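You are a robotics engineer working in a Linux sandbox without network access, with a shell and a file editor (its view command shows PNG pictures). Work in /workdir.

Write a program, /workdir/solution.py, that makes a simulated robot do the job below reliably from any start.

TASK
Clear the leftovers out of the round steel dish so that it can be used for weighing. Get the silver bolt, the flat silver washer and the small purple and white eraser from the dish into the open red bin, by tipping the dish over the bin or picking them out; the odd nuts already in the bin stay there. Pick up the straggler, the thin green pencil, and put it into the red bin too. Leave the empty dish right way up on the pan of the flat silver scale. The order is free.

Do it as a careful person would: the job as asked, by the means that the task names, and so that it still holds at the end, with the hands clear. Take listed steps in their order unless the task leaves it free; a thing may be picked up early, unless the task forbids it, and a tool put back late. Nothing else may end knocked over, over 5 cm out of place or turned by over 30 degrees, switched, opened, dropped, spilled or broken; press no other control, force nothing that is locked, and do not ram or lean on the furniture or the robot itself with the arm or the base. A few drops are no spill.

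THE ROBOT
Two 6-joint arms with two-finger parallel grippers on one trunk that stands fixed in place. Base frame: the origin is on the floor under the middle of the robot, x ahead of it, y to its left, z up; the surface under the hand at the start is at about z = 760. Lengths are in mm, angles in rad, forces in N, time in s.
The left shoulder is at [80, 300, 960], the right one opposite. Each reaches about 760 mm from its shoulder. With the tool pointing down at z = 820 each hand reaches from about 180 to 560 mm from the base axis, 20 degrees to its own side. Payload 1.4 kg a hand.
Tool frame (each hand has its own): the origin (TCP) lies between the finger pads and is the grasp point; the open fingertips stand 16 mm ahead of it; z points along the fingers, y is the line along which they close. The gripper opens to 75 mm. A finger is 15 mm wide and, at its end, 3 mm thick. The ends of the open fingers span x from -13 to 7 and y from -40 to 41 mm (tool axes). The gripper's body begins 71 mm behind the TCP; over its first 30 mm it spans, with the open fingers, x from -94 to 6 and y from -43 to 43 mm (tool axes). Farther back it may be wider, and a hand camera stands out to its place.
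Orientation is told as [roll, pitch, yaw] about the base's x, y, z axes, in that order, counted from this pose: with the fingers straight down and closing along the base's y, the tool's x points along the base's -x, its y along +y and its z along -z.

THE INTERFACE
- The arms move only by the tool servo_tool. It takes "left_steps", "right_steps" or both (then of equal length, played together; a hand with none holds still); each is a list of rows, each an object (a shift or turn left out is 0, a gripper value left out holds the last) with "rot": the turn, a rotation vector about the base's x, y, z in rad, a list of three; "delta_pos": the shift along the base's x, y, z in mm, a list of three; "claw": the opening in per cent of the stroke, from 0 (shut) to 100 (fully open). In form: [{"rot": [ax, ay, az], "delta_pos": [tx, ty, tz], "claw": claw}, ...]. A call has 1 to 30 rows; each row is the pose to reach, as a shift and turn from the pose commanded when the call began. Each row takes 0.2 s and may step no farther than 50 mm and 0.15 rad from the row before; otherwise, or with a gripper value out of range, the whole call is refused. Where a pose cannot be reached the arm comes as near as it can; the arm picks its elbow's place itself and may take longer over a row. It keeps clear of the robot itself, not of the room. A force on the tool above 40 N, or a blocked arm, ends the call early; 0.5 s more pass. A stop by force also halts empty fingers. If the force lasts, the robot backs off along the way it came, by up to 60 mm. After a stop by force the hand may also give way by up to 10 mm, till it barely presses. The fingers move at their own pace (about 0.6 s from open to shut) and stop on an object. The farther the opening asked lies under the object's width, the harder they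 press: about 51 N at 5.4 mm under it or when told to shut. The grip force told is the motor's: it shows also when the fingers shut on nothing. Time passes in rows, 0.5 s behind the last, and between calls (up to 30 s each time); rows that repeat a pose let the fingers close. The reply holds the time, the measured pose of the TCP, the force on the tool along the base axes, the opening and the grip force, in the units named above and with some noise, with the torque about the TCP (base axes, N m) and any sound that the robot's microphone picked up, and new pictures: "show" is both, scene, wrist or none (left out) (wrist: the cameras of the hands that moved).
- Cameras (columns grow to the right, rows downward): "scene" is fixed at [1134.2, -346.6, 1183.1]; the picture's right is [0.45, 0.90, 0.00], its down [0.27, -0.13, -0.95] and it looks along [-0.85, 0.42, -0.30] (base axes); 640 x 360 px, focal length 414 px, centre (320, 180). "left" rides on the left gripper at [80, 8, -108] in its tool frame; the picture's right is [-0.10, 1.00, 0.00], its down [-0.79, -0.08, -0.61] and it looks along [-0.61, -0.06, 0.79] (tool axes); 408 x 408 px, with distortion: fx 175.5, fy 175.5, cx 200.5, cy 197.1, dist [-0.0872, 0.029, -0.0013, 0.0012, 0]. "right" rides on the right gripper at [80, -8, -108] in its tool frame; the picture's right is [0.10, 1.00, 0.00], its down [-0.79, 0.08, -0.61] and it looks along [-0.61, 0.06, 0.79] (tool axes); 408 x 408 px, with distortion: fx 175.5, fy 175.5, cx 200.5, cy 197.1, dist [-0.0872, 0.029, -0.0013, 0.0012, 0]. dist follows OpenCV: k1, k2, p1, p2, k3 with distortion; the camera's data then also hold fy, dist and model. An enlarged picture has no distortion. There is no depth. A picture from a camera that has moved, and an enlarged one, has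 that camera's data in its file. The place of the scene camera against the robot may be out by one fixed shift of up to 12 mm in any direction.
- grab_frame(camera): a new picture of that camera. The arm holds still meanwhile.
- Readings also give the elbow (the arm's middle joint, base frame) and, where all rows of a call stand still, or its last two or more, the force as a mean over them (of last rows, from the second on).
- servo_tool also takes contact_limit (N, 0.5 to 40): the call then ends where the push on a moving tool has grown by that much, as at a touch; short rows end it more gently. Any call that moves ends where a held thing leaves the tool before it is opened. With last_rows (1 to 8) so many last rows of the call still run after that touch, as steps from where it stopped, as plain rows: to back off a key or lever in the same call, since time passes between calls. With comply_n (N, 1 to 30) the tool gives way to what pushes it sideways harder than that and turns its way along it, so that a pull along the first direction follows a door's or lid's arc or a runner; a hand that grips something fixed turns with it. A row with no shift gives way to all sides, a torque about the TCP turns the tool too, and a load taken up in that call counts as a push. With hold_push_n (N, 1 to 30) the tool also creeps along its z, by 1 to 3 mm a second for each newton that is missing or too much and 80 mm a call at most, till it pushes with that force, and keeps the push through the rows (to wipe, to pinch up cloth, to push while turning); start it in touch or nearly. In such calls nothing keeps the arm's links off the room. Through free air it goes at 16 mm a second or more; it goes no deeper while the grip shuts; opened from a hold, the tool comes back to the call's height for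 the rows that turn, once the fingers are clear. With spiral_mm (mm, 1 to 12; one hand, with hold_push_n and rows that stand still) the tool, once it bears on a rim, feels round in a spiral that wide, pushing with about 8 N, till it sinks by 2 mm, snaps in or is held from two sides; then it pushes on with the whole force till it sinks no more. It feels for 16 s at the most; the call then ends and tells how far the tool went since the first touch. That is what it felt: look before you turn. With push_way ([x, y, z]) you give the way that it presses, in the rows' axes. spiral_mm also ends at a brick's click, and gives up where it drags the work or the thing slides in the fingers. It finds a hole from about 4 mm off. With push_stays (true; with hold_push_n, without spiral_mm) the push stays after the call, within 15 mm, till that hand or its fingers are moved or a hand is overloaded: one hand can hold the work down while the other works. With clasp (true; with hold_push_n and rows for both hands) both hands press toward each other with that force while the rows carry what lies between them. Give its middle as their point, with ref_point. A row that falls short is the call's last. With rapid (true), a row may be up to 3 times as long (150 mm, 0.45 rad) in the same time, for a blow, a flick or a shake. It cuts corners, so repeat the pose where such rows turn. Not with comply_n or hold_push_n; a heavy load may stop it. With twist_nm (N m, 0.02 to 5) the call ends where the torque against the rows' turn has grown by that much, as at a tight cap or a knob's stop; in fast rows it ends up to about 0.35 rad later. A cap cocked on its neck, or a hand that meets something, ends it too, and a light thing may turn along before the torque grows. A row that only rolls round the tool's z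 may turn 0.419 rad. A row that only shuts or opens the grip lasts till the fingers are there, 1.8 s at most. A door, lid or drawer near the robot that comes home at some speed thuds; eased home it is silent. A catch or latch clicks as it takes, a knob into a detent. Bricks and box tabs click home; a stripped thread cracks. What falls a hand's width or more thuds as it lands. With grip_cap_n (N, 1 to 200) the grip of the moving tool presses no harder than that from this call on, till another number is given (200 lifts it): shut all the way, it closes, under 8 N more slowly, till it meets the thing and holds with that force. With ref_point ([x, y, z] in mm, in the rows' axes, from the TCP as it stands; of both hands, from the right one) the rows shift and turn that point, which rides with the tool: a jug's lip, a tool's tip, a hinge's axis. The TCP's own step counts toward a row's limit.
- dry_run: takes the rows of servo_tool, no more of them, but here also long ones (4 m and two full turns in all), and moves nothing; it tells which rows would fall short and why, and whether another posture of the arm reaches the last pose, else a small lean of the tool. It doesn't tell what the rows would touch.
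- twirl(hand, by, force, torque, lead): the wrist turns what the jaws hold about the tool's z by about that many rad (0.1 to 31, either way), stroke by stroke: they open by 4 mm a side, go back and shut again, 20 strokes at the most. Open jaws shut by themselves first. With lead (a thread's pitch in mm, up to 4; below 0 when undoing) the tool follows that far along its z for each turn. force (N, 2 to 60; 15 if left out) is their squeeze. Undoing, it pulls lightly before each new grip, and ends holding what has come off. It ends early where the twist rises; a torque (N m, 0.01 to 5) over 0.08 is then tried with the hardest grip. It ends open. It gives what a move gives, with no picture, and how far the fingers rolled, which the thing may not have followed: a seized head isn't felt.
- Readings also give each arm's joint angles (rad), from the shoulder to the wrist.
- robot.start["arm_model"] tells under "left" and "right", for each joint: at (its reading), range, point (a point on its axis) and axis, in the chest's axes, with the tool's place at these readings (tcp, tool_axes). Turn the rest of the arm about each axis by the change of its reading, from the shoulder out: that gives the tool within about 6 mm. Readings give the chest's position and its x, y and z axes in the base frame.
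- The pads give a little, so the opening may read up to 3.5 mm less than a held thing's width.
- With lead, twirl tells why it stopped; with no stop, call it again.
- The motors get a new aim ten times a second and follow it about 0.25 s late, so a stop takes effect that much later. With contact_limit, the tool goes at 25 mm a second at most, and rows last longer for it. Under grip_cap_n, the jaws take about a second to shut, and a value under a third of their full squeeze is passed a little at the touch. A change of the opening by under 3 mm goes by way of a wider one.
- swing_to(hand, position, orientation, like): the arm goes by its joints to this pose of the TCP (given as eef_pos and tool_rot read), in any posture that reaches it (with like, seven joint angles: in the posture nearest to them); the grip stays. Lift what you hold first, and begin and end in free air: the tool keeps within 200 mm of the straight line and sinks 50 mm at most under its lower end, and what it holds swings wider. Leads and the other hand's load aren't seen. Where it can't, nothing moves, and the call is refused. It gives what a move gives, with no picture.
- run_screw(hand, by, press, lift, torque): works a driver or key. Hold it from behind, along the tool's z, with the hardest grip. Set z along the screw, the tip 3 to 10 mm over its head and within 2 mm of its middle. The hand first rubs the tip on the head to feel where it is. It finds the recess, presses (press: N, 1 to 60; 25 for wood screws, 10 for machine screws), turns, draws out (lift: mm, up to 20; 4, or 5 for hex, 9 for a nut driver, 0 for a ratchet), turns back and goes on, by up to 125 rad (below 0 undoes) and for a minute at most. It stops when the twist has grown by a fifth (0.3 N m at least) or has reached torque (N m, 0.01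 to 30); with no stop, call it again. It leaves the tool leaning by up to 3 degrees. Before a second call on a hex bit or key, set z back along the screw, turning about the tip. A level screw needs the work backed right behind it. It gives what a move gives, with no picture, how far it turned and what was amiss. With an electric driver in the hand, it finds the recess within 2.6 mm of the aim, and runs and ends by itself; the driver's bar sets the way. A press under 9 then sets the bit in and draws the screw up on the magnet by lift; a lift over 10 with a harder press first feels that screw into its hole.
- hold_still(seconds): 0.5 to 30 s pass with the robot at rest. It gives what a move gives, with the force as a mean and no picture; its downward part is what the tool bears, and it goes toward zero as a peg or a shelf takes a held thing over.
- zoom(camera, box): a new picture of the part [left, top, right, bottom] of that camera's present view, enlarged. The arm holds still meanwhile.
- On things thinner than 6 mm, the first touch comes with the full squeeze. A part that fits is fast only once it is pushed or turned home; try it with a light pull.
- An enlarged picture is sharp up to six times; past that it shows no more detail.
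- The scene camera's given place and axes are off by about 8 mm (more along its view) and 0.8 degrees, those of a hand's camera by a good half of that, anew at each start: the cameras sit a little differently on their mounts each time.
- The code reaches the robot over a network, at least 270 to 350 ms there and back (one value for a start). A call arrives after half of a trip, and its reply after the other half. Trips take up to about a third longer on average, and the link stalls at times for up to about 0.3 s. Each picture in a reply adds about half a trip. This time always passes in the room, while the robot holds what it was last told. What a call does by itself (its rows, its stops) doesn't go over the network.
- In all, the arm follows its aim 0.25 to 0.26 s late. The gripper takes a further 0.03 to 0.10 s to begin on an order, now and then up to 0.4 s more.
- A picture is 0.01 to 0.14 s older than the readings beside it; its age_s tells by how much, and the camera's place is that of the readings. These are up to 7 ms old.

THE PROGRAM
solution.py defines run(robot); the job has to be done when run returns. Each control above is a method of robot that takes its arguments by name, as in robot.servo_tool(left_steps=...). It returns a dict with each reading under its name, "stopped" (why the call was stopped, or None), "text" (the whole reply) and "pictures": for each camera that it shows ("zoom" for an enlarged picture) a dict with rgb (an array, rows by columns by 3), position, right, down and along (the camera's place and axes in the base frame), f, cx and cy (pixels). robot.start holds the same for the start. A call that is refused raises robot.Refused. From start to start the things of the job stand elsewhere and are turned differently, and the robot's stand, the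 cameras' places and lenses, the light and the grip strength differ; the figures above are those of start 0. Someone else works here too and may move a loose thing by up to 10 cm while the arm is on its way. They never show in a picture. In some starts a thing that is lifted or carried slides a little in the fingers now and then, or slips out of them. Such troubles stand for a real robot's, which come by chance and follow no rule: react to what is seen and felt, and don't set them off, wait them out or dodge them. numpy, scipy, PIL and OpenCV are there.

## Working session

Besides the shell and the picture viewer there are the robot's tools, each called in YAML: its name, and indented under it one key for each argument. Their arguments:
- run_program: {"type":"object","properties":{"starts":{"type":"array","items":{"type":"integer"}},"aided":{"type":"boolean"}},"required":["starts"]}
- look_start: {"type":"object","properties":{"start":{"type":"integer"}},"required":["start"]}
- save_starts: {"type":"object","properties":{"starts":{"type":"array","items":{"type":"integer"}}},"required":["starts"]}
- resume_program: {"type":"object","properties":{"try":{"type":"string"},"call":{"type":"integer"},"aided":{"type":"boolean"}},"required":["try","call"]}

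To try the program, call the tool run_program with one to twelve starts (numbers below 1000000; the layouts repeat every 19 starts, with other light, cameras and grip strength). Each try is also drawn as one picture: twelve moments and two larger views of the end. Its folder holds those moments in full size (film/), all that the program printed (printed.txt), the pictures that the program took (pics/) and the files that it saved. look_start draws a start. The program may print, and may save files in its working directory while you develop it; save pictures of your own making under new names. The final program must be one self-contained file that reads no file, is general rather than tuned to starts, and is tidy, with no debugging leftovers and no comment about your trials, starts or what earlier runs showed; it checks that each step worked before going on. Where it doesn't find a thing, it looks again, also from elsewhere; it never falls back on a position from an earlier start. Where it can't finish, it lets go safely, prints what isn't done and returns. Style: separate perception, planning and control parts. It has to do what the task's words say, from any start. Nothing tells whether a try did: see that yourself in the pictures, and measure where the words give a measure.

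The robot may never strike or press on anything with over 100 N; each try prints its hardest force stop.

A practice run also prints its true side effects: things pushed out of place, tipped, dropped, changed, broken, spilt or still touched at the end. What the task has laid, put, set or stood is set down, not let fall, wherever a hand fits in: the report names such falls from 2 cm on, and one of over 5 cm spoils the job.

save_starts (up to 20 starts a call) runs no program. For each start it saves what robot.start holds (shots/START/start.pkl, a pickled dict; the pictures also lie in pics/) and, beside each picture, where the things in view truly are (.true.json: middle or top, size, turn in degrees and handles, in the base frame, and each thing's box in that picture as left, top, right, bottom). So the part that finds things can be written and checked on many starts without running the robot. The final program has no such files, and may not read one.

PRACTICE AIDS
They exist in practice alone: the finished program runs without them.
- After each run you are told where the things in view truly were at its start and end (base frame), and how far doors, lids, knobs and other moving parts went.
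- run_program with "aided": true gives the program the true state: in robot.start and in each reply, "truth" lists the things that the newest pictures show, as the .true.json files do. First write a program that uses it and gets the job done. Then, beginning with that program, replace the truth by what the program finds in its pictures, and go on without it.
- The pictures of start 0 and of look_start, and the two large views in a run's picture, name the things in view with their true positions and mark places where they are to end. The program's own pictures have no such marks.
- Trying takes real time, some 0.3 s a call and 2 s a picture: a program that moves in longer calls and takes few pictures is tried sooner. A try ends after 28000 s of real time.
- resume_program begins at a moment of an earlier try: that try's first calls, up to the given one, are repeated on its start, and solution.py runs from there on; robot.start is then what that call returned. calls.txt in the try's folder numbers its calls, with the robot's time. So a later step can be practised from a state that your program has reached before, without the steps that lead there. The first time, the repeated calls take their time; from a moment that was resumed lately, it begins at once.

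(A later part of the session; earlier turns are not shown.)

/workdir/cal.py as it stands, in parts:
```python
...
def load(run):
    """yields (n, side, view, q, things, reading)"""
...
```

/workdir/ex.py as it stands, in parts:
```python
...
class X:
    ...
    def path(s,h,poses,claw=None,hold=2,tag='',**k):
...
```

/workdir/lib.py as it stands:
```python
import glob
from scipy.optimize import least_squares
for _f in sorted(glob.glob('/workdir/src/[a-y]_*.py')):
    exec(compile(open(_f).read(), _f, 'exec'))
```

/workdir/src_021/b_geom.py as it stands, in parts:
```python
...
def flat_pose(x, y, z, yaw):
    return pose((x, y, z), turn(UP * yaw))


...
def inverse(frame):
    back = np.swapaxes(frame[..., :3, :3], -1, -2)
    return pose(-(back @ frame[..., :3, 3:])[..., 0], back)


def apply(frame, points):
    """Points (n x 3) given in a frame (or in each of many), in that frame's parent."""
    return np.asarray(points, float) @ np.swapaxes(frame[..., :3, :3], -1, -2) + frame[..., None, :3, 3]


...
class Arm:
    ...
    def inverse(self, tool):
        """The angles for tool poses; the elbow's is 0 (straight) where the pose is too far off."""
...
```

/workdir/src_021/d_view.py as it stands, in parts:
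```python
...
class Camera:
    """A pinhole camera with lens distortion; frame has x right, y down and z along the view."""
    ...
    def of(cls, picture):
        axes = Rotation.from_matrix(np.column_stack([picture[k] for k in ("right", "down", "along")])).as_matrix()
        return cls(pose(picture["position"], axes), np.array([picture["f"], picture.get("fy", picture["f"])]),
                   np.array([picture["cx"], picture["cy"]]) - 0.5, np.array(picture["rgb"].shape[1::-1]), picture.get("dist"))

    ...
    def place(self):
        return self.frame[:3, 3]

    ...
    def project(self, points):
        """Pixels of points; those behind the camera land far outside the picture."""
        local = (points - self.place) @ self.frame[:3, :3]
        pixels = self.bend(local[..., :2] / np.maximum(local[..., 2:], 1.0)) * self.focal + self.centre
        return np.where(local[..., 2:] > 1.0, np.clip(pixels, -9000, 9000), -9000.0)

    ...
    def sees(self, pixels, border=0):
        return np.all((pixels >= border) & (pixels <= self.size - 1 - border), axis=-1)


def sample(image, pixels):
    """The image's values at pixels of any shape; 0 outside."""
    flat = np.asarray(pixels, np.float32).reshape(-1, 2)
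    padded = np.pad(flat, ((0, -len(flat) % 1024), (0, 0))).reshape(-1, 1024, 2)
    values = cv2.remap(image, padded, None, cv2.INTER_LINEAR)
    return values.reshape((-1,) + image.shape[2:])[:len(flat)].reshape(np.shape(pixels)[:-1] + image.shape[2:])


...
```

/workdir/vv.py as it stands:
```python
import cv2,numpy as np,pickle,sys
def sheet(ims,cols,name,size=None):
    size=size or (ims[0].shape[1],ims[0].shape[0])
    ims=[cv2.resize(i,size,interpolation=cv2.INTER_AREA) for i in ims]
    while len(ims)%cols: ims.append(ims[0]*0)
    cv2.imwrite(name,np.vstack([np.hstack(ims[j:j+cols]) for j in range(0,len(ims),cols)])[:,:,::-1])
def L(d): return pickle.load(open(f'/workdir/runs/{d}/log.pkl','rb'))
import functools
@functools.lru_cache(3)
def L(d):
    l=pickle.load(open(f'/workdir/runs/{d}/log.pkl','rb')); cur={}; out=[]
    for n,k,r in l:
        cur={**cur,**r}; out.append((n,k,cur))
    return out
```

run_program:
  starts: [120,121,122,123,124,125,126,127,128,129]

```text
start 120: the program ran to its end; ended at 257 s after 114 calls; force stops 0; side effects: none; picture: runs/022_start120/film.png
truly, at the start (base frame, mm): bolt middle [555.0, 89.0, 783.0], turned -90.0 degrees; parts bin middle [493.0, 298.0, 822.0], turned -114.0 degrees; eraser middle [487.0, 89.0, 780.0], turned -90.0 degrees; washer middle [523.0, 89.0, 775.0], turned -90.0 degrees; pencil middle [439.0, -48.0, 764.0], turned -179.0 degrees; steel parts dish middle [520.0, 89.0, 781.0], turned -90.0 degrees; kitchen scale pan top [518.0, -211.0, 778.0], turned -90.0 degrees; kitchen scale tare button middle [414.0, -266.0, 779.0], slid to -0.0 (shut 0.0, open 2.0); nut middle [431.0, 291.0, 768.0], turned 24.0 degrees; nut middle [440.0, 323.0, 768.0], turned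 29.0 degrees; kitchen scale middle [500.0, -211.0, 769.0], turned -90.0 degrees; nut middle [457.0, 350.0, 768.0], turned 23.0 degrees; nut middle [465.0, 273.0, 768.0], turned 24.0 degrees; nut middle [476.0, 307.0, 768.0], turned 7.0 degrees; nut middle [488.0, 338.0, 768.0], turned -7.0 degrees; nut middle [527.0, 319.0, 768.0], turned -11.0 degrees
truly, at the end (base frame, mm): bolt middle [522.0, 248.0, 771.0], turned -176.0 degrees; parts bin middle [493.0, 298.0, 822.0], turned -114.0 degrees; eraser middle [507.0, 282.0, 777.0], turned -141.0 degrees; washer middle [563.0, 238.0, 765.0], turned -136.0 degrees; pencil middle [498.0, 307.0, 774.0], turned 161.0 degrees; steel parts dish middle [531.0, -202.0, 799.0], turned -177.0 degrees; kitchen scale pan top [518.0, -211.0, 778.0], turned -90.0 degrees; nut middle [457.0, 350.0, 768.0], turned 23.0 degrees; nut middle [440.0, 323.0, 768.0], turned 29.0 degrees; nut middle [431.0, 291.0, 768.0], turned 24.0 degrees; kitchen scale tare button middle [414.0, -266.0, 779.0], slid to -0.0 (shut 0.0, open 2.0); nut middle [488.0, 337.0, 768.0], turned -7.0 degrees; nut middle [476.0, 307.0, 768.0], turned 7.0 degrees; nut middle [465.0, 272.0, 768.0], turned 24.0 degrees; nut middle [527.0, 319.0, 768.0], turned -11.0 degrees
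truly, parts that move: kitchen scale tare button slides from 0 (shut) to 2 (open) mm: -0 at the start, -0 to -0 on the way, -0 at the end; rig speed dial turns from -50 (shut) to 50 (open) degrees: -50 at the start, -50 to -50 on the way, -50 at the end; upright button slides from 0 (shut) to 4 (open) mm: -0 at the start, -0 to -0 on the way, -0 at the end; run button slides from 0 (shut) to 4 (open) mm: -0 at the start, -0 to -0 on the way, -0 at the end; console power switch turns from 0 (shut) to 90 (open) degrees: 0 at the start, 0 to 0 on the way, 0 at the end; servo button slides from 0 (shut) to 4 (open) mm: -0 at the start, -0 to -0 on the way, -0 at the end

start 121: the program ran to its end; ended at 214 s after 88 calls; force stops 0; side effects: none; picture: runs/022_start121/film.png
truly, at the start (base frame, mm): bolt middle [269.0, 445.0, 783.0], turned -45.0 degrees; parts bin middle [30.0, 577.0, 822.0], turned -49.0 degrees; eraser middle [221.0, 397.0, 780.0], turned -45.0 degrees; washer middle [247.0, 422.0, 775.0], turned -45.0 degrees; pencil middle [377.0, 326.0, 764.0], turned 48.0 degrees; steel parts dish middle [245.0, 420.0, 781.0], turned -45.0 degrees; kitchen scale pan top [455.0, 206.0, 778.0], turned -45.0 degrees; kitchen scale middle [443.0, 194.0, 769.0], turned -45.0 degrees; kitchen scale tare button middle [421.0, 94.0, 779.0], slid to -0.0 (shut 0.0, open 2.0); square peg middle [584.0, 498.0, 797.0], turned -54.0 degrees; square peg middle [639.0, 454.0, 797.0], turned -47.0 degrees; wooden cube middle [510.0, 558.0, 780.0], turned -56.0 degrees; square peg middle [683.0, 399.0, 797.0], turned -40.0 degrees; wooden cube middle [436.0, 604.0, 780.0], turned -31.0 degrees; marker pen middle [248.0, 622.0, 769.0], turned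 -37.0 degrees; marker pen middle [291.0, 650.0, 769.0], turned -49.0 degrees
truly, at the end (base frame, mm): bolt middle [117.0, 575.0, 770.0], turned 27.0 degrees; parts bin middle [30.0, 577.0, 822.0], turned -49.0 degrees; washer middle [94.0, 593.0, 765.0], turned -165.0 degrees; pencil middle [28.0, 579.0, 774.0], turned 44.0 degrees; steel parts dish middle [465.0, 213.0, 799.0], turned -179.0 degrees; marker pen middle [248.0, 622.0, 769.0], turned -37.0 degrees; marker pen middle [291.0, 650.0, 769.0], turned -49.0 degrees; nut middle [41.0, 541.0, 768.0], turned 89.0 degrees; nut middle [9.0, 518.0, 768.0], turned 89.0 degrees; nut middle [25.0, 617.0, 768.0], turned 54.0 degrees; board eraser middle [344.0, 682.0, 776.0], turned -33.0 degrees; nut middle [-8.0, 589.0, 768.0], turned 58.0 degrees; wooden cube middle [436.0, 604.0, 780.0], turned -31.0 degrees; nut middle [-33.0, 566.0, 768.0], turned 88.0 degrees; wooden cube middle [510.0, 558.0, 780.0], turned -56.0 degrees; square peg middle [584.0, 498.0, 797.0], turned -54.0 degrees
truly, parts that move: kitchen scale tare button slides from 0 (shut) to 2 (open) mm: -0 at the start, -0 to -0 on the way, -0 at the end; servo button slides from 0 (shut) to 4 (open) mm: -0 at the start, -0 to -0 on the way, -0 at the end; upright button slides from 0 (shut) to 4 (open) mm: -0 at the start, -0 to -0 on the way, -0 at the end; console power switch turns from 0 (shut) to 90 (open) degrees: 0 at the start, 0 to 0 on the way, 0 at the end
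not done: the eraser does not show in the bin

start 122: the program ran to its end; ended at 363 s after 162 calls; force stops 0; side effects: none; picture: runs/022_start122/film.png
truly, at the start (base frame, mm): bolt middle [571.0, 60.0, 783.0], turned -90.0 degrees; parts bin middle [506.0, 290.0, 822.0], turned -146.0 degrees; eraser middle [503.0, 60.0, 780.0], turned -90.0 degrees; washer middle [539.0, 60.0, 775.0], turned -90.0 degrees; pencil middle [628.0, -86.0, 764.0], turned -8.0 degrees; steel parts dish middle [536.0, 60.0, 781.0], turned -90.0 degrees; kitchen scale pan top [534.0, -240.0, 778.0], turned -90.0 degrees; kitchen scale tare button middle [430.0, -295.0, 779.0], slid to -0.0 (shut 0.0, open 2.0); nut middle [474.0, 340.0, 768.0], turned -3.0 degrees; nut middle [496.0, 307.0, 768.0], turned -25.0 degrees; nut middle [503.0, 354.0, 768.0], turned -9.0 degrees; kitchen scale middle [516.0, -240.0, 769.0], turned -90.0 degrees; nut middle [522.0, 327.0, 768.0], turned -39.0 degrees; nut middle [546.0, 290.0, 768.0], turned -43.0 degrees; marker pen middle [681.0, 200.0, 769.0], turned -82.0 degrees; marker pen middle [731.0, 190.0, 769.0], turned -94.0 degrees
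truly, at the end (base frame, mm): bolt middle [511.0, 253.0, 770.0], turned -8.0 degrees; parts bin middle [507.0, 289.0, 822.0], turned -146.0 degrees; eraser middle [481.0, 225.0, 775.0], turned 123.0 degrees; pencil middle [504.0, 278.0, 775.0], turned -49.0 degrees; steel parts dish middle [535.0, -242.0, 799.0], turned 159.0 degrees; kitchen scale pan top [534.0, -240.0, 778.0], turned -90.0 degrees; kitchen scale tare button middle [430.0, -295.0, 779.0], slid to -0.0 (shut 0.0, open 2.0); nut middle [450.0, 317.0, 768.0], turned -8.0 degrees; nut middle [470.0, 283.0, 768.0], turned -8.0 degrees; nut middle [497.0, 306.0, 768.0], turned -25.0 degrees; nut middle [523.0, 326.0, 768.0], turned -39.0 degrees; nut middle [547.0, 290.0, 768.0], turned -43.0 degrees; kitchen scale middle [516.0, -240.0, 769.0], turned -90.0 degrees
truly, parts that move: kitchen scale tare button slides from 0 (shut) to 2 (open) mm: -0 at the start, -0 to -0 on the way, -0 at the end; run button slides from 0 (shut) to 4 (open) mm: -0 at the start, -0 to -0 on the way, -0 at the end; servo button slides from 0 (shut) to 4 (open) mm: -0 at the start, -0 to -0 on the way, -0 at the end; upright button slides from 0 (shut) to 4 (open) mm: -0 at the start, -0 to -0 on the way, -0 at the end; console power switch turns from 0 (shut) to 90 (open) degrees: 0 at the start, 0 to 0 on the way, 0 at the end; joint selector turns from -68 (shut) to 68 (open) degrees: -67.5 at the start, -67.5 to -67.5 on the way, -67.5 at the end; rig speed dial turns from -50 (shut) to 50 (open) degrees: -50 at the start, -50 to -50 on the way, -50 at the end; park button slides from 0 (shut) to 4 (open) mm: -0 at the start, -0 to -0 on the way, -0 at the end

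start 123: the program ran to its end; ended at 218 s after 91 calls; force stops 0; side effects: none; picture: runs/022_start123/film.png
truly, at the start (base frame, mm): bolt middle [555.0, 182.0, 783.0], turned -90.0 degrees; parts bin middle [450.0, 391.0, 822.0], turned 89.0 degrees; eraser middle [487.0, 182.0, 780.0], turned -90.0 degrees; washer middle [523.0, 182.0, 775.0], turned -90.0 degrees; pencil middle [488.0, 35.0, 764.0], turned 156.0 degrees; steel parts dish middle [520.0, 182.0, 781.0], turned -90.0 degrees; kitchen scale pan top [518.0, -118.0, 778.0], turned -90.0 degrees; nut middle [427.0, 358.0, 768.0], turned -168.0 degrees; nut middle [470.0, 356.0, 768.0], turned -164.0 degrees; nut middle [469.0, 389.0, 768.0], turned -151.0 degrees; nut middle [503.0, 357.0, 768.0], turned -134.0 degrees; kitchen scale tare button middle [414.0, -173.0, 779.0], slid to -0.0 (shut 0.0, open 2.0); nut middle [466.0, 425.0, 768.0], turned -133.0 degrees; nut middle [505.0, 421.0, 768.0], turned -133.0 degrees; kitchen scale middle [500.0, -118.0, 769.0], turned -90.0 degrees; marker pen middle [665.0, 322.0, 769.0], turned -82.0 degrees
truly, at the end (base frame, mm): bolt middle [377.0, 404.0, 773.0], turned -154.0 degrees; parts bin middle [449.0, 391.0, 822.0], turned 89.0 degrees; eraser middle [444.0, 441.0, 770.0], turned 10.0 degrees; washer middle [398.0, 413.0, 765.0], turned -117.0 degrees; pencil middle [451.0, 388.0, 774.0], turned 176.0 degrees; steel parts dish middle [520.0, -116.0, 799.0], turned 145.0 degrees; kitchen scale pan top [518.0, -118.0, 778.0], turned -90.0 degrees; nut middle [426.0, 358.0, 768.0], turned -168.0 degrees; nut middle [465.0, 421.0, 768.0], turned -130.0 degrees; nut middle [469.0, 389.0, 768.0], turned -151.0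 degrees; nut middle [469.0, 357.0, 768.0], turned -164.0 degrees; nut middle [504.0, 421.0, 768.0], turned -133.0 degrees; nut middle [508.0, 389.0, 768.0], turned -128.0 degrees; nut middle [503.0, 357.0, 768.0], turned -134.0 degrees; kitchen scale tare button middle [414.0, -173.0, 779.0], slid to -0.0 (shut 0.0, open 2.0)
truly, parts that move: kitchen scale tare button slides from 0 (shut) to 2 (open) mm: -0 at the start, -0 to -0 on the way, -0 at the end; rig speed dial turns from -50 (shut) to 50 (open) degrees: -50 at the start, -50 to -50 on the way, -50 at the end; console power switch turns from 0 (shut) to 90 (open) degrees: 0 at the start, 0 to 0 on the way, 0 at the end; run button slides from 0 (shut) to 4 (open) mm: -0 at the start, -0 to -0 on the way, -0 at the end; joint selector turns from -68 (shut) to 68 (open) degrees: -67.5 at the start, -67.5 to -67.5 on the way, -67.5 at the end; servo button slides from 0 (shut) to 4 (open) mm: -0 at the start, -0 to -0 on the way, -0 at the end; upright button slides from 0 (shut) to 4 (open) mm: -0 at the start, -0 to -0 on the way, -0 at the end

start 124: the program ran to its end; ended at 250 s after 104 calls; force stops 0; side effects: none; picture: runs/022_start124/film.png
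truly, at the start (base frame, mm): bolt middle [605.0, 144.0, 783.0], turned -90.0 degrees; parts bin middle [601.0, 406.0, 822.0], turned 2.0 degrees; eraser middle [537.0, 144.0, 780.0], turned -90.0 degrees; washer middle [573.0, 144.0, 775.0], turned -90.0 degrees; pencil middle [472.0, -27.0, 764.0], turned -166.0 degrees; steel parts dish middle [570.0, 144.0, 781.0], turned -90.0 degrees; kitchen scale pan top [568.0, -156.0, 778.0], turned -90.0 degrees; kitchen scale tare button middle [464.0, -211.0, 779.0], slid to -0.0 (shut 0.0, open 2.0); kitchen scale middle [550.0, -156.0, 769.0], turned -90.0 degrees; nut middle [567.0, 428.0, 768.0], turned 105.0 degrees; marker pen middle [715.0, 284.0, 769.0], turned -82.0 degrees; marker pen middle [765.0, 274.0, 769.0], turned -94.0 degrees; board eraser middle [815.0, 259.0, 776.0], turned -78.0 degrees; run button middle [758.0, -552.0, 814.0], slid to -0.0 (shut 0.0, open 4.0)
truly, at the end (base frame, mm): parts bin middle [601.0, 406.0, 822.0], turned 2.0 degrees; eraser middle [572.0, 461.0, 772.0], turned -50.0 degrees; steel parts dish middle [557.0, -154.0, 799.0], turned -162.0 degrees; kitchen scale pan top [568.0, -156.0, 778.0], turned -90.0 degrees; nut middle [567.0, 428.0, 768.0], turned 105.0 degrees; kitchen scale tare button middle [464.0, -211.0, 779.0], slid to -0.0 (shut 0.0, open 2.0)
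truly, parts that move: kitchen scale tare button slides from 0 (shut) to 2 (open) mm: -0 at the start, -0 to -0 on the way, -0 at the end; run button slides from 0 (shut) to 4 (open) mm: -0 at the start, -0 to -0 on the way, -0 at the end; rig speed dial turns from -50 (shut) to 50 (open) degrees: -50 at the start, -50 to -50 on the way, -50 at the end; rig power switch turns from 0 (shut) to 90 (open) degrees: 0 at the start, 0 to 0 on the way, 0 at the end; flywheel guard turns from 0 (shut) to 92 (open) degrees: -0 at the start, -0 to -0 on the way, -0 at the end

start 125: the program ran to its end; ended at 408 s after 169 calls; force stops 0; side effects: none; picture: runs/022_start125/film.png
truly, at the start (base frame, mm): bolt middle [586.0, 110.0, 783.0], turned -90.0 degrees; parts bin middle [492.0, 376.0, 822.0], turned -158.0 degrees; eraser middle [518.0, 110.0, 780.0], turned -90.0 degrees; washer middle [554.0, 110.0, 775.0], turned -90.0 degrees; pencil middle [457.0, -25.0, 764.0], turned -177.0 degrees; steel parts dish middle [551.0, 110.0, 781.0], turned -90.0 degrees; kitchen scale pan top [549.0, -190.0, 778.0], turned -90.0 degrees; kitchen scale tare button middle [445.0, -245.0, 779.0], slid to -0.0 (shut 0.0, open 2.0); kitchen scale middle [531.0, -190.0, 769.0], turned -90.0 degrees; marker pen middle [696.0, 250.0, 769.0], turned -82.0 degrees; servo button middle [708.0, -400.0, 814.0], slid to -0.0 (shut 0.0, open 4.0); marker pen middle [746.0, 240.0, 769.0], turned -94.0 degrees; console power switch middle [779.0, -405.0, 821.0], turned to 0.0 degrees (shut 0.0, open 90.0); board eraser middle [816.0, 225.0, 776.0], turned -78.0 degrees
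truly, at the end (base frame, mm): bolt middle [521.0, 296.0, 769.0], turned -103.0 degrees; parts bin middle [492.0, 376.0, 822.0], turned -158.0 degrees; eraser middle [548.0, 396.0, 775.0], turned -71.0 degrees; washer middle [450.0, 330.0, 765.0], turned -100.0 degrees; pencil middle [514.0, 377.0, 768.0], turned 118.0 degrees; steel parts dish middle [555.0, -188.0, 799.0], turned -131.0 degrees; kitchen scale pan top [549.0, -190.0, 778.0], turned -90.0 degrees; nut middle [443.0, 415.0, 768.0], turned -20.0 degrees; nut middle [472.0, 431.0, 768.0], turned -16.0 degrees; nut middle [454.0, 377.0, 768.0], turned -21.0 degrees; nut middle [486.0, 395.0, 768.0], turned -38.0 degrees; nut middle [503.0, 438.0, 768.0], turned -21.0 degrees; nut middle [514.0, 407.0, 768.0], turned -54.0 degrees; kitchen scale tare button middle [445.0, -245.0, 779.0], slid to -0.0 (shut 0.0, open 2.0); nut middle [535.0, 368.0, 768.0], turned -59.0 degrees
truly, parts that move: kitchen scale tare button slides from 0 (shut) to 2 (open) mm: -0 at the start, -0 to -0 on the way, -0 at the end; servo button slides from 0 (shut) to 4 (open) mm: -0 at the start, -0 to -0 on the way, -0 at the end; console power switch turns from 0 (shut) to 90 (open) degrees: 0 at the start, 0 to 0 on the way, 0 at the end; rig speed dial turns from -50 (shut) to 50 (open) degrees: -50 at the start, -50 to -50 on the way, -50 at the end; upright button slides from 0 (shut) to 4 (open) mm: -0 at the start, -0 to -0 on the way, -0 at the end; rig power switch turns from 0 (shut) to 90 (open) degrees: 0 at the start, 0 to 0 on the way, 0 at the end; flywheel guard turns from 0 (shut) to 92 (open) degrees: -0 at the start, -0 to -0 on the way, -0 at the end; joint selector turns from -68 (shut) to 68 (open)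 degrees: -67.5 at the start, -67.5 to -67.5 on the way, -67.5 at the end
setback: the dish slipped out
setback: the fingers missed the dish

start 126: the program ran to its end; ended at 324 s after 136 calls; force stops 0; side effects: none; picture: runs/022_start126/film.png
truly, at the start (base frame, mm): bolt middle [555.0, 111.0, 783.0], turned -90.0 degrees; parts bin middle [445.0, 364.0, 822.0], turned 30.0 degrees; eraser middle [487.0, 111.0, 780.0], turned -90.0 degrees; washer middle [523.0, 111.0, 775.0], turned -90.0 degrees; pencil middle [589.0, -2.0, 764.0], turned 168.0 degrees; steel parts dish middle [520.0, 111.0, 781.0], turned -90.0 degrees; kitchen scale pan top [518.0, -189.0, 778.0], turned -90.0 degrees; kitchen scale tare button middle [414.0, -244.0, 779.0], slid to -0.0 (shut 0.0, open 2.0); kitchen scale middle [500.0, -189.0, 769.0], turned -90.0 degrees; marker pen middle [665.0, 251.0, 769.0], turned -82.0 degrees; run button middle [708.0, -552.0, 814.0], slid to -0.0 (shut 0.0, open 4.0); console power switch middle [779.0, -455.0, 821.0], turned to 0.0 degrees (shut 0.0, open 90.0); marker pen middle [715.0, 241.0, 769.0], turned -94.0 degrees; square peg middle [815.0, -214.0, 797.0], turned -85.0 degrees; park button middle [708.0, -604.0, 814.0], slid to -0.0 (shut 0.0, open 4.0); joint selector middle [775.0, -528.0, 821.0], turned to -67.5 degrees (shut -68.0, open 68.0)
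truly, at the end (base frame, mm): bolt middle [417.0, 402.0, 770.0], turned -114.0 degrees; parts bin middle [444.0, 364.0, 822.0], turned 30.0 degrees; eraser middle [381.0, 382.0, 775.0], turned -28.0 degrees; steel parts dish middle [509.0, -185.0, 799.0], turned -147.0 degrees; kitchen scale pan top [518.0, -189.0, 778.0], turned -90.0 degrees; kitchen scale tare button middle [414.0, -244.0, 779.0], slid to -0.0 (shut 0.0, open 2.0)
truly, parts that move: kitchen scale tare button slides from 0 (shut) to 2 (open) mm: -0 at the start, -0 to -0 on the way, -0 at the end; run button slides from 0 (shut) to 4 (open) mm: -0 at the start, -0 to -0 on the way, -0 at the end; console power switch turns from 0 (shut) to 90 (open) degrees: 0 at the start, 0 to 0 on the way, 0 at the end; park button slides from 0 (shut) to 4 (open) mm: -0 at the start, -0 to -0 on the way, -0 at the end; joint selector turns from -68 (shut) to 68 (open) degrees: -67.5 at the start, -67.5 to -67.5 on the way, -67.5 at the end; rig speed dial turns from -50 (shut) to 50 (open) degrees: -50 at the start, -50 to -50 on the way, -50 at the end

start 127: the program ran to its end; ended at 223 s after 89 calls; force stops 0; side effects: none; picture: runs/022_start127/film.png
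truly, at the start (base frame, mm): bolt middle [505.0, 115.0, 783.0], turned -90.0 degrees; parts bin middle [459.0, 378.0, 822.0], turned 171.0 degrees; eraser middle [437.0, 115.0, 780.0], turned -90.0 degrees; washer middle [473.0, 115.0, 775.0], turned -90.0 degrees; pencil middle [357.0, -24.0, 764.0], turned -32.0 degrees; steel parts dish middle [470.0, 115.0, 781.0], turned -90.0 degrees; kitchen scale pan top [468.0, -185.0, 778.0], turned -90.0 degrees; kitchen scale tare button middle [364.0, -240.0, 779.0], slid to -0.0 (shut 0.0, open 2.0); nut middle [488.0, 350.0, 768.0], turned -86.0 degrees; nut middle [464.0, 397.0, 768.0], turned -69.0 degrees; kitchen scale middle [450.0, -185.0, 769.0], turned -90.0 degrees; nut middle [470.0, 436.0, 768.0], turned -47.0 degrees; nut middle [500.0, 426.0, 768.0], turned -53.0 degrees; marker pen middle [615.0, 255.0, 769.0], turned -82.0 degrees; marker pen middle [665.0, 245.0, 769.0], turned -94.0 degrees; board eraser middle [725.0, 230.0, 776.0], turned -78.0 degrees
truly, at the end (base frame, mm): bolt middle [500.0, 310.0, 773.0], turned -92.0 degrees; parts bin middle [459.0, 378.0, 822.0], turned 171.0 degrees; eraser middle [454.0, 286.0, 775.0], turned 176.0 degrees; washer middle [456.0, 313.0, 765.0], turned -33.0 degrees; pencil middle [509.0, 399.0, 774.0], turned -84.0 degrees; steel parts dish middle [463.0, -186.0, 799.0], turned 164.0 degrees; kitchen scale pan top [468.0, -185.0, 778.0], turned -90.0 degrees; nut middle [437.0, 437.0, 768.0], turned -51.0 degrees; nut middle [428.0, 398.0, 768.0], turned -52.0 degrees; nut middle [470.0, 435.0, 768.0], turned -47.0 degrees; nut middle [464.0, 397.0, 768.0], turned -69.0 degrees; kitchen scale tare button middle [364.0, -240.0, 779.0], slid to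 -0.0 (shut 0.0, open 2.0); nut middle [501.0, 426.0, 768.0], turned -53.0 degrees; nut middle [497.0, 393.0, 768.0], turned -82.0 degrees; nut middle [488.0, 350.0, 768.0], turned -86.0 degrees; kitchen scale middle [450.0, -185.0, 769.0], turned -90.0 degrees
truly, parts that move: kitchen scale tare button slides from 0 (shut) to 2 (open) mm: -0 at the start, -0 to -0 on the way, -0 at the end; run button slides from 0 (shut) to 4 (open) mm: -0 at the start, -0 to -0 on the way, -0 at the end; joint selector turns from -68 (shut) to 68 (open) degrees: -67.5 at the start, -67.5 to -67.5 on the way, -67.5 at the end; rig speed dial turns from -50 (shut) to 50 (open) degrees: -50 at the start, -50 to -50 on the way, -50 at the end; rig power switch turns from 0 (shut) to 90 (open) degrees: 0 at the start, 0 to 0 on the way, 0 at the end; park button slides from 0 (shut) to 4 (open) mm: -0 at the start, -0 to -0 on the way, -0 at the end; jog minus button slides from 0 (shut) to 4 (open) mm: -0 at the start, -0 to -0 on the way, -0 at the end; servo button slides from 0 (shut) to 4 (open) mm: -0 at the start, -0 to -0 on the way, -0 at the end

start 128: the program ran to its end; ended at 261 s after 108 calls; force stops 0; side effects: none; picture: runs/022_start128/film.png
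truly, at the start (base frame, mm): bolt middle [555.0, 92.0, 783.0], turned -90.0 degrees; parts bin middle [477.0, 434.0, 822.0], turned 166.0 degrees; eraser middle [487.0, 92.0, 780.0], turned -90.0 degrees; washer middle [523.0, 92.0, 775.0], turned -90.0 degrees; pencil middle [444.0, -33.0, 764.0], turned -13.0 degrees; steel parts dish middle [520.0, 92.0, 781.0], turned -90.0 degrees; kitchen scale pan top [518.0, -208.0, 778.0], turned -90.0 degrees; kitchen scale tare button middle [414.0, -263.0, 779.0], slid to -0.0 (shut 0.0, open 2.0); kitchen scale middle [500.0, -208.0, 769.0], turned -90.0 degrees; marker pen middle [665.0, 232.0, 769.0], turned -82.0 degrees; run button middle [708.0, -552.0, 814.0], slid to -0.0 (shut 0.0, open 4.0); square peg middle [815.0, -233.0, 797.0], turned -85.0 degrees; marker pen middle [715.0, 222.0, 769.0], turned -94.0 degrees; park button middle [708.0, -604.0, 814.0], slid to -0.0 (shut 0.0, open 4.0); joint selector middle [775.0, -528.0, 821.0], turned to -67.5 degrees (shut -68.0, open 68.0)
truly, at the end (base frame, mm): bolt middle [507.0, 346.0, 769.0], turned 58.0 degrees; parts bin middle [477.0, 434.0, 822.0], turned 166.0 degrees; eraser middle [434.0, 361.0, 770.0], turned -153.0 degrees; washer middle [469.0, 396.0, 769.0], turned 80.0 degrees; pencil middle [467.0, 436.0, 768.0], turned 107.0 degrees; steel parts dish middle [518.0, -213.0, 799.0], turned -119.0 degrees; kitchen scale pan top [518.0, -208.0, 778.0], turned -90.0 degrees; nut middle [444.0, 456.0, 768.0], turned -60.0 degrees; nut middle [463.0, 495.0, 768.0], turned -58.0 degrees; nut middle [484.0, 452.0, 768.0], turned -73.0 degrees; nut middle [493.0, 490.0, 768.0], turned -52.0 degrees; kitchen scale tare button middle [414.0, -263.0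, 779.0], slid to -0.0 (shut 0.0, open 2.0); nut middle [515.0, 445.0, 768.0], turned -88.0 degrees; nut middle [523.0, 478.0, 768.0], turned -58.0 degrees; nut middle [520.0, 404.0, 768.0], turned -39.0 degrees
truly, parts that move: kitchen scale tare button slides from 0 (shut) to 2 (open) mm: -0 at the start, -0 to -0 on the way, -0 at the end; run button slides from 0 (shut) to 4 (open) mm: -0 at the start, -0 to -0 on the way, -0 at the end; park button slides from 0 (shut) to 4 (open) mm: -0 at the start, -0 to -0 on the way, -0 at the end; joint selector turns from -68 (shut) to 68 (open) degrees: -67.5 at the start, -67.5 to -67.5 on the way, -67.5 at the end; rig speed dial turns from -50 (shut) to 50 (open) degrees: -50 at the start, -50 to -50 on the way, -50 at the end; servo button slides from 0 (shut) to 4 (open) mm: -0 at the start, -0 to -0 on the way, -0 at the end; rig power switch turns from 0 (shut) to 90 (open) degrees: 0 at the start, 0 to 0 on the way, 0 at the end; flywheel guard turns from 0 (shut) to 92 (open) degrees: -0 at the start, -0 to -0 on the way, -0 at the end

start 129: the program ran to its end; ended at 269 s after 111 calls; force stops 0; side effects: none; picture: runs/022_start129/film.png
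truly, at the start (base frame, mm): bolt middle [555.0, 146.0, 783.0], turned -90.0 degrees; parts bin middle [449.0, 403.0, 822.0], turned 163.0 degrees; eraser middle [487.0, 146.0, 780.0], turned -90.0 degrees; washer middle [523.0, 146.0, 775.0], turned -90.0 degrees; pencil middle [461.0, -25.0, 764.0], turned 8.0 degrees; steel parts dish middle [520.0, 146.0, 781.0], turned -90.0 degrees; kitchen scale pan top [518.0, -154.0, 778.0], turned -90.0 degrees; kitchen scale tare button middle [414.0, -209.0, 779.0], slid to -0.0 (shut 0.0, open 2.0); nut middle [474.0, 371.0, 768.0], turned -94.0 degrees; nut middle [421.0, 427.0, 768.0], turned -59.0 degrees; nut middle [456.0, 421.0, 768.0], turned -77.0 degrees; nut middle [488.0, 413.0, 768.0], turned -90.0 degrees; nut middle [435.0, 464.0, 768.0], turned -59.0 degrees; nut middle [468.0, 459.0, 768.0], turned -54.0 degrees; nut middle [496.0, 445.0, 768.0], turned -60.0 degrees; kitchen scale middle [500.0, -154.0, 769.0], turned -90.0 degrees
truly, at the end (base frame, mm): bolt middle [426.0, 329.0, 769.0], turned 177.0 degrees; parts bin middle [449.0, 402.0, 822.0], turned 163.0 degrees; eraser middle [454.0, 350.0, 775.0], turned 157.0 degrees; washer middle [453.0, 327.0, 781.0], turned 167.0 degrees; pencil middle [454.0, 416.0, 776.0], turned 69.0 degrees; steel parts dish middle [517.0, -149.0, 799.0], turned 147.0 degrees; kitchen scale pan top [518.0, -154.0, 778.0], turned -90.0 degrees; nut middle [421.0, 427.0, 768.0], turned -59.0 degrees; nut middle [435.0, 464.0, 768.0], turned -59.0 degrees; nut middle [456.0, 421.0, 768.0], turned -77.0 degrees; nut middle [468.0, 458.0, 768.0], turned -54.0 degrees; nut middle [488.0, 412.0, 768.0], turned -90.0 degrees; nut middle [496.0, 445.0, 768.0],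 turned -60.0 degrees; nut middle [474.0, 371.0, 768.0], turned -94.0 degrees; kitchen scale tare button middle [414.0, -209.0, 779.0], slid to -0.0 (shut 0.0, open 2.0)
truly, parts that move: kitchen scale tare button slides from 0 (shut) to 2 (open) mm: -0 at the start, -0 to -0 on the way, -0 at the end; servo button slides from 0 (shut) to 4 (open) mm: -0 at the start, -0 to -0 on the way, -0 at the end; upright button slides from 0 (shut) to 4 (open) mm: -0 at the start, -0 to -0 on the way, -0 at the end
setback: the dish has slid in the fingers
```

```bash
cd /workdir && cat binv.py; ls runs/022_start121/pics | grep png | tr '\n' ' '; cat runs/022_start121/calls.txt | tail -50 | tr '\n' ';'
```

```text
"""binv.py RUN x y yaw [RUN x y yaw ...]: top views of the bin floor from the saved pictures"""
from lib import *
from vv import *
import json,os
def binviews(run,x,y,yaw,most=7):
    B=flat_pose(x,y,760,np.radians(yaw)); out=[]
    for f in sorted(glob.glob(f'runs/{run}/pics/*_left.png')):
        j=json.load(open(f[:-3]+'json')); rgb=cv2.imread(f)[:,:,::-1].copy(); j['rgb']=rgb
        if 'f' not in j: j['f']=j.get('fx')
        cam=Camera.of(j); e=apply(inverse(B),cam.place[None])[0]
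        if abs(e[0])>170 or abs(e[1])>260: continue
        X,Y=np.meshgrid(np.arange(-95,95,1.),np.arange(135,-135,-1.)); P=apply(B,np.stack([X,Y,X*0+8],-1))
        px=cam.project(P)
        if cam.sees(px).mean()<.8 or px[135,95,1]>215: continue
        im=np.clip(sample(rgb,px).astype(float)*1.4,0,255).astype(np.uint8); cv2.putText(im,f'{run[-3:]}:{os.path.basename(f)[:3]}',(2,12),0,.45,(255,255,0)); out.append(im)
    return out
if __name__=='__main__':
    a=sys.argv[1:]; rows=[binviews(a[i],*map(float,a[i+1:i+4])) for i in range(0,len(a),4)]
    n=min(8,max(map(len,rows))); ims=[]
    for r in rows: r=[r[i] for i in np.unique(np.linspace(0,len(r)-1,n).round().astype(int))]; ims+=r+[r[0]*0]*(n-len(r))
    sheet(ims,n,'v/a.png')
000_left.png 000_right.png 000_scene.png 006_scene.png 009_left.png 011_left.png 015_left.png 017_left.png 025_left.png 029_left.png 042_left.png 044_left.png 047_left.png 050_left.png 053_left.png 055_left.png 065_left.png 068_left.png 069_left.png 079_left.png 082_left.png 083_left.png 091_left.png 094_left.png 097_scene.png 099_left.png 101_left.png 103_left.png 106_left.png 109_left.png 39 101.9 s servo_tool;40 102.3 s grab_frame;41 106.2 s servo_tool;42 106.5 s grab_frame;43 109.7 s servo_tool;44 111.5 s servo_tool;45 113.3 s servo_tool;46 114.8 s servo_tool;47 116.3 s servo_tool;48 118.4 s servo_tool;49 120.8 s servo_tool;50 121.2 s grab_frame;51 127.8 s servo_tool;52 128.1 s grab_frame;53 129.4 s grab_frame;54 132.3 s servo_tool;55 134.9 s servo_tool;56 137.7 s servo_tool;57 140.4 s servo_tool;58 142.3 s servo_tool;59 145.0 s servo_tool;60 148.1 s servo_tool;61 148.5 s grab_frame;62 155.1 s servo_tool;63 155.4 s grab_frame;64 156.8 s grab_frame;65 159.0 s servo_tool;66 161.7 s servo_tool;67 163.1 s servo_tool;68 165.2 s servo_tool;69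 167.2 s servo_tool;70 170.8 s servo_tool;71 171.1 s grab_frame;72 178.4 s servo_tool;73 178.8 s grab_frame;74 183.8 s servo_tool;75 187.5 s servo_tool;76 187.8 s grab_frame;77 190.2 s servo_tool;78 190.5 s grab_frame;79 192.4 s servo_tool;80 192.9 s grab_frame;81 195.9 s servo_tool;82 196.3 s grab_frame;83 200.6 s servo_tool;84 200.9 s grab_frame;85 205.0 s servo_tool;86 208.7 s servo_tool;87 209.1 s grab_frame;88 213.4 s servo_tool;
```

View /workdir/runs/022_start121/film.png

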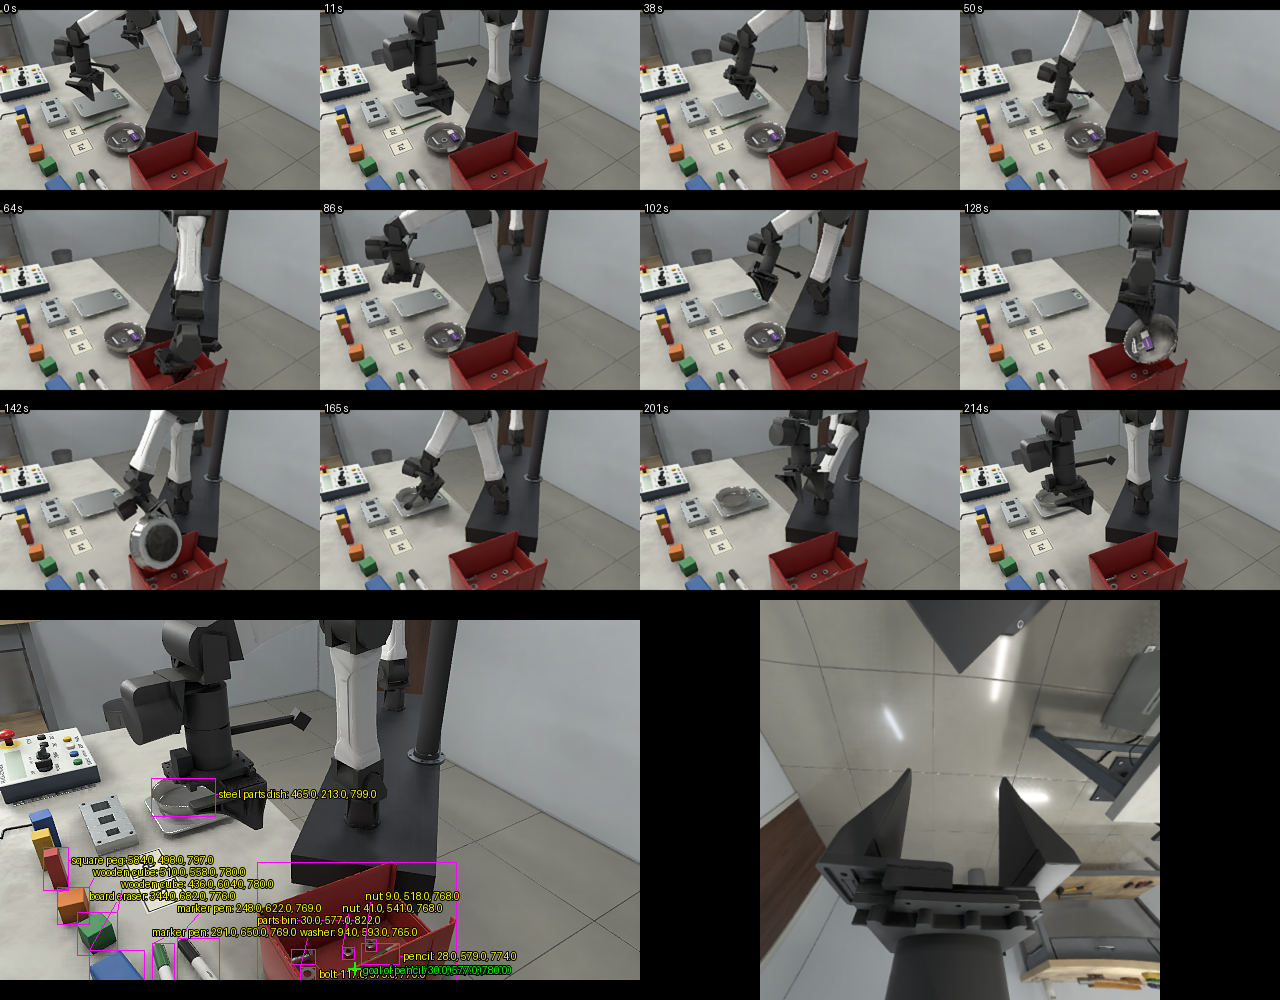

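```bash
cd /workdir && python - <<'EOF'
from vv import *
import cv2
ims=[cv2.resize(cv2.imread(f'runs/022_start121/pics/{n}_left.png')[:260,70:330,::-1].copy(),None,fx=2,fy=2,interpolation=cv2.INTER_CUBIC) for n in ('103','106','109')]
sheet(ims,3,'v/a.png')
EOF
grep -n "purple" src/d_view.py; grep -n "def shows_inside" -A12 src/e_shapes.py
```

```text
109:        self.purple = ((np.minimum(b - g, 2.5 * (r - g)) / (b + 15) > 0.2) & (b > r)).astype(np.float32)
237:    def shows_inside(self, view, frame, mask):
238-        """How many pixels of a mask lie within the bin's opening."""
239-        return int(np.sum((mask > 0.5) & (view.free > 0) & (self.cover(view.camera, frame, self.corners[None, [1, 3, 7, 5]]) > 0)))
240-
241-    def guesses(self, view, height, low, high):
242-        red, free = self.red_patch(view)
243-        if red.sum() < 150:
244-            return []
245-        middle = view.camera.on_level(2 * np.argwhere(red).mean(axis=0)[::-1], height + 60)
246-        found = []
247-        for yaw in np.radians(np.arange(0, 360, 30)):
248-            state = np.array([middle[0], middle[1], yaw])
249-            score = self.overlap(view, flat_pose(*state[:2], height, yaw), red, free)
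```

View /workdir/v/a.png

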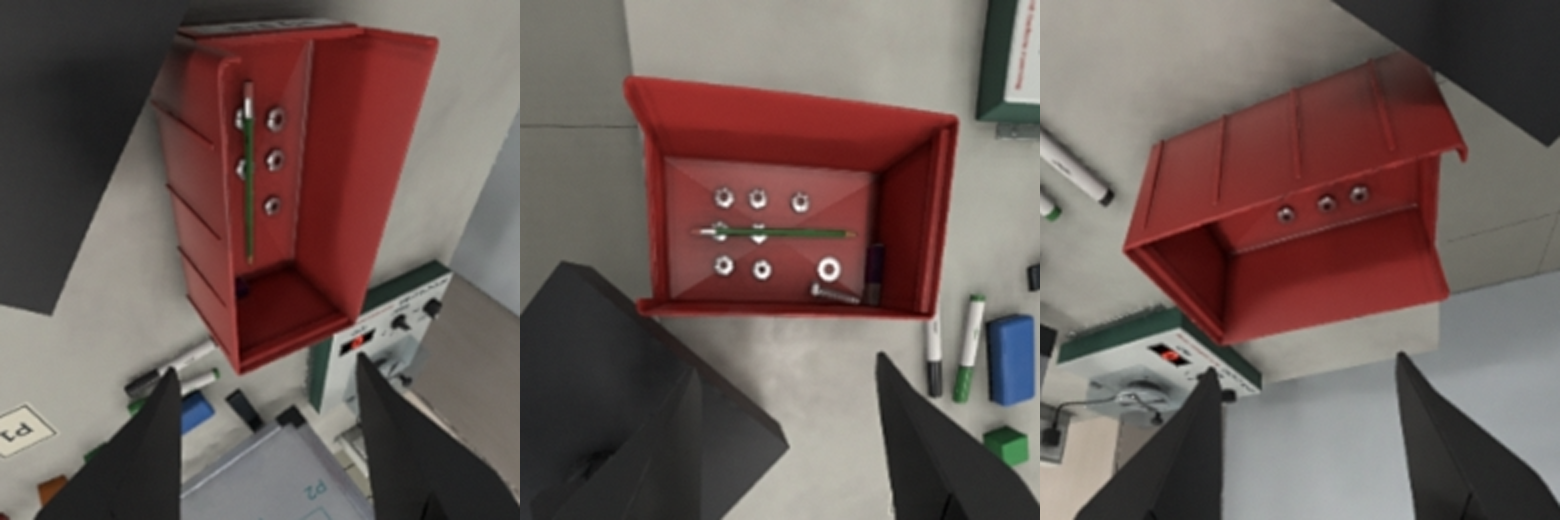

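```bash
cd /workdir && sed -n 96,112p src/d_view.py; python - <<'EOF'
import cv2,numpy as np
im=cv2.imread('runs/022_start121/pics/106_left.png')[:,:,::-1]
for y in range(122,146,4): print([tuple(int(v) for v in im[y,x]) for x in range(242,255,2)])
EOF
python binv.py 022_start122 507 289 -146 022_start124 601 406 2 022_start126 444 364 30
```

```text
        self.pivot = camera.place if tool is None else tool[:3, 3]
        self.tilt_doubt, self.height_doubt, self.size_doubt = doubts
        self.free = free_mask(camera, robot_balls)
        rgb = cv2.GaussianBlur(picture["rgb"].astype(np.float32), (0, 0), 0.7)
        top, low = rgb.max(axis=2), rgb.min(axis=2)
        plain = (top > 70) & (top < 245) & (top - low < 0.25 * top)
        if plain.sum() > 500:
            rgb *= 1 / np.median(rgb[plain] / rgb[plain].mean(axis=1, keepdims=True), axis=0)
        r, g, b = np.moveaxis(rgb, -1, 0)
        self.rgb, self.grey = rgb, np.log(rgb.mean(axis=2) + 30)
        self.red = np.clip(((r - np.maximum(g, b)) / (r + 12) - 0.12) / 0.2, 0, 1) * (g - b < 0.3 * (r - b))
        self.red = self.red.astype(np.float32)
        self.green, self.tint = (g - np.maximum(r, b)) / (g + 15), (g - (r + b) / 2) / (g + 15)
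        self.purple = ((np.minimum(b - g, 2.5 * (r - g)) / (b + 15) > 0.2) & (b > r)).astype(np.float32)
        self.edges = edge_directions(self.grey, 0.02) * self.free[..., None]
        self.fields = {}

[(94, 51, 49), (50, 23, 23), (40, 17, 20), (43, 25, 28), (46, 25, 26), (42, 6, 6), (56, 7, 7)]
[(84, 47, 47), (32, 3, 12), (34, 8, 20), (23, 6, 17), (19, 3, 12), (32, 2, 5), (53, 7, 8)]
[(72, 42, 43), (31, 5, 14), (32, 11, 24), (22, 8, 19), (20, 5, 13), (36, 4, 7), (52, 6, 6)]
[(57, 31, 32), (32, 6, 15), (31, 11, 21), (20, 7, 16), (19, 2, 9), (39, 4, 6), (53, 6, 8)]
[(46, 21, 24), (30, 6, 17), (24, 6, 19), (19, 5, 15), (22, 3, 8), (42, 6, 8), (56, 9, 10)]
[(49, 29, 28), (45, 26, 26), (50, 35, 37), (42, 29, 31), (34, 12, 13), (46, 7, 8), (55, 8, 9)]
```

View /workdir/v/a.png

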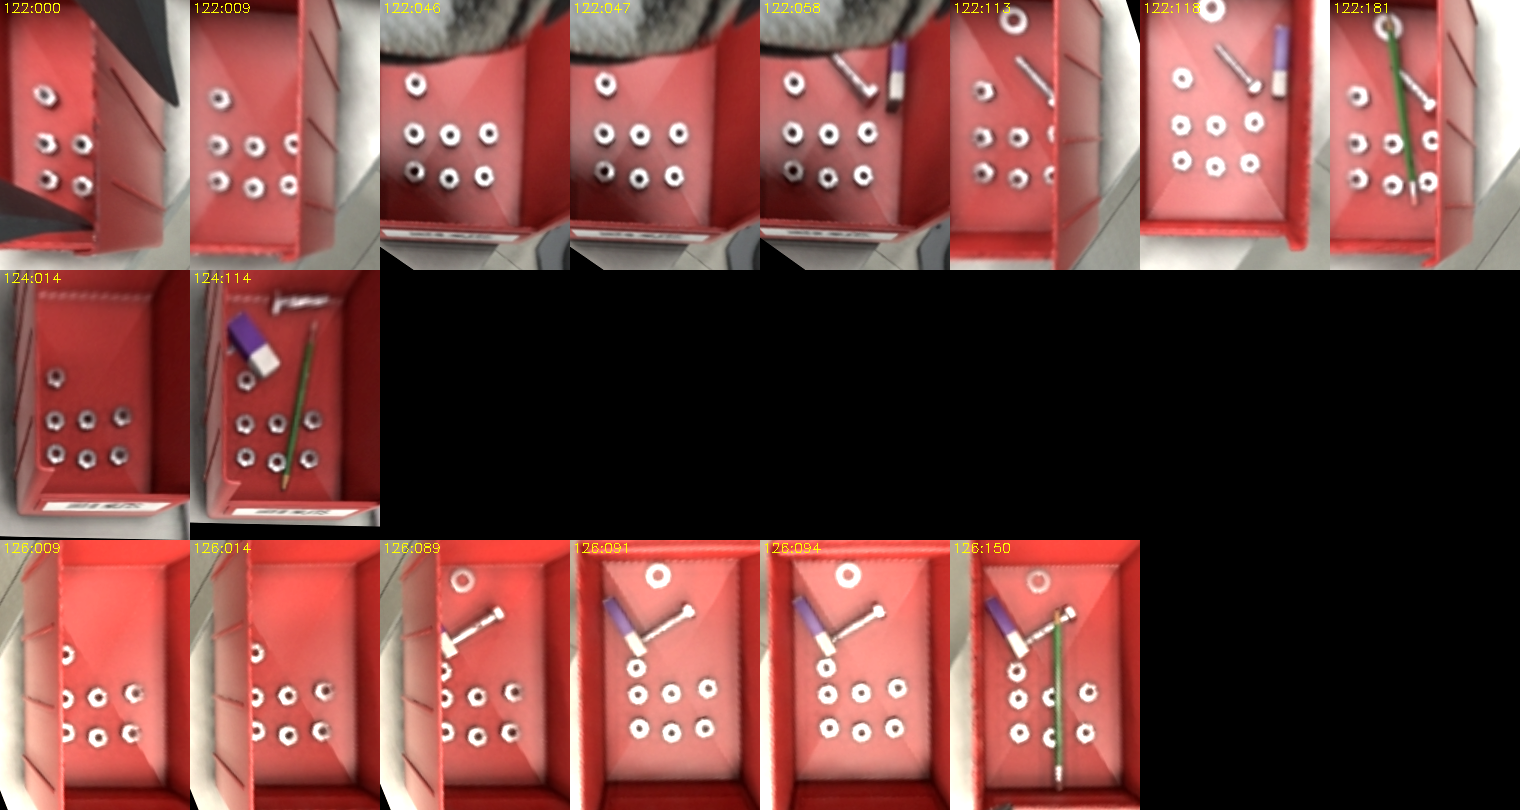

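```bash
cd /workdir && ls runs/022_start124/pics | grep png | tr '\n' ' '; python - <<'EOF'
from lib import *
from vv import *
import json,os
run='022_start124'; B=flat_pose(601,406,760,np.radians(2)); ims=[]
for f in sorted(glob.glob(f'runs/{run}/pics/*.png')):
    n=int(os.path.basename(f)[:3])
    if n<70: continue
    j=json.load(open(f[:-3]+'json')); rgb=cv2.imread(f)[:,:,::-1].copy(); j['rgb']=rgb
    if 'f' not in j: j['f']=j.get('fx')
    cam=Camera.of(j); e=apply(inverse(B),cam.place[None])[0]
    X,Y=np.meshgrid(np.arange(-95,95,.4),np.arange(135,-20,-.4)); px=cam.project(apply(B,np.stack([X,Y,X*0+8],-1)))
    if cam.sees(px).mean()<.7 or (abs(e[0])>260 or abs(e[1])>330) and 'scene' not in f: continue
    im=np.clip(sample(rgb,px).astype(float)*1.4,0,255).astype(np.uint8); cv2.putText(im,os.path.basename(f),(2,12),0,.45,(255,255,0)); ims.append(im)
sheet(ims,3,'v/a.png')
EOF
```

```text
000_left.png 000_right.png 000_scene.png 006_scene.png 009_left.png 011_left.png 014_left.png 016_left.png 019_left.png 022_left.png 025_left.png 035_left.png 040_left.png 041_left.png 044_left.png 046_left.png 047_left.png 058_left.png 061_left.png 062_left.png 064_left.png 065_left.png 074_left.png 077_left.png 079_left.png 082_left.png 084_left.png 086_left.png 090_left.png 092_left.png 099_left.png 103_left.png 114_left.png 117_left.png 119_left.png 123_scene.png 126_left.png 
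```

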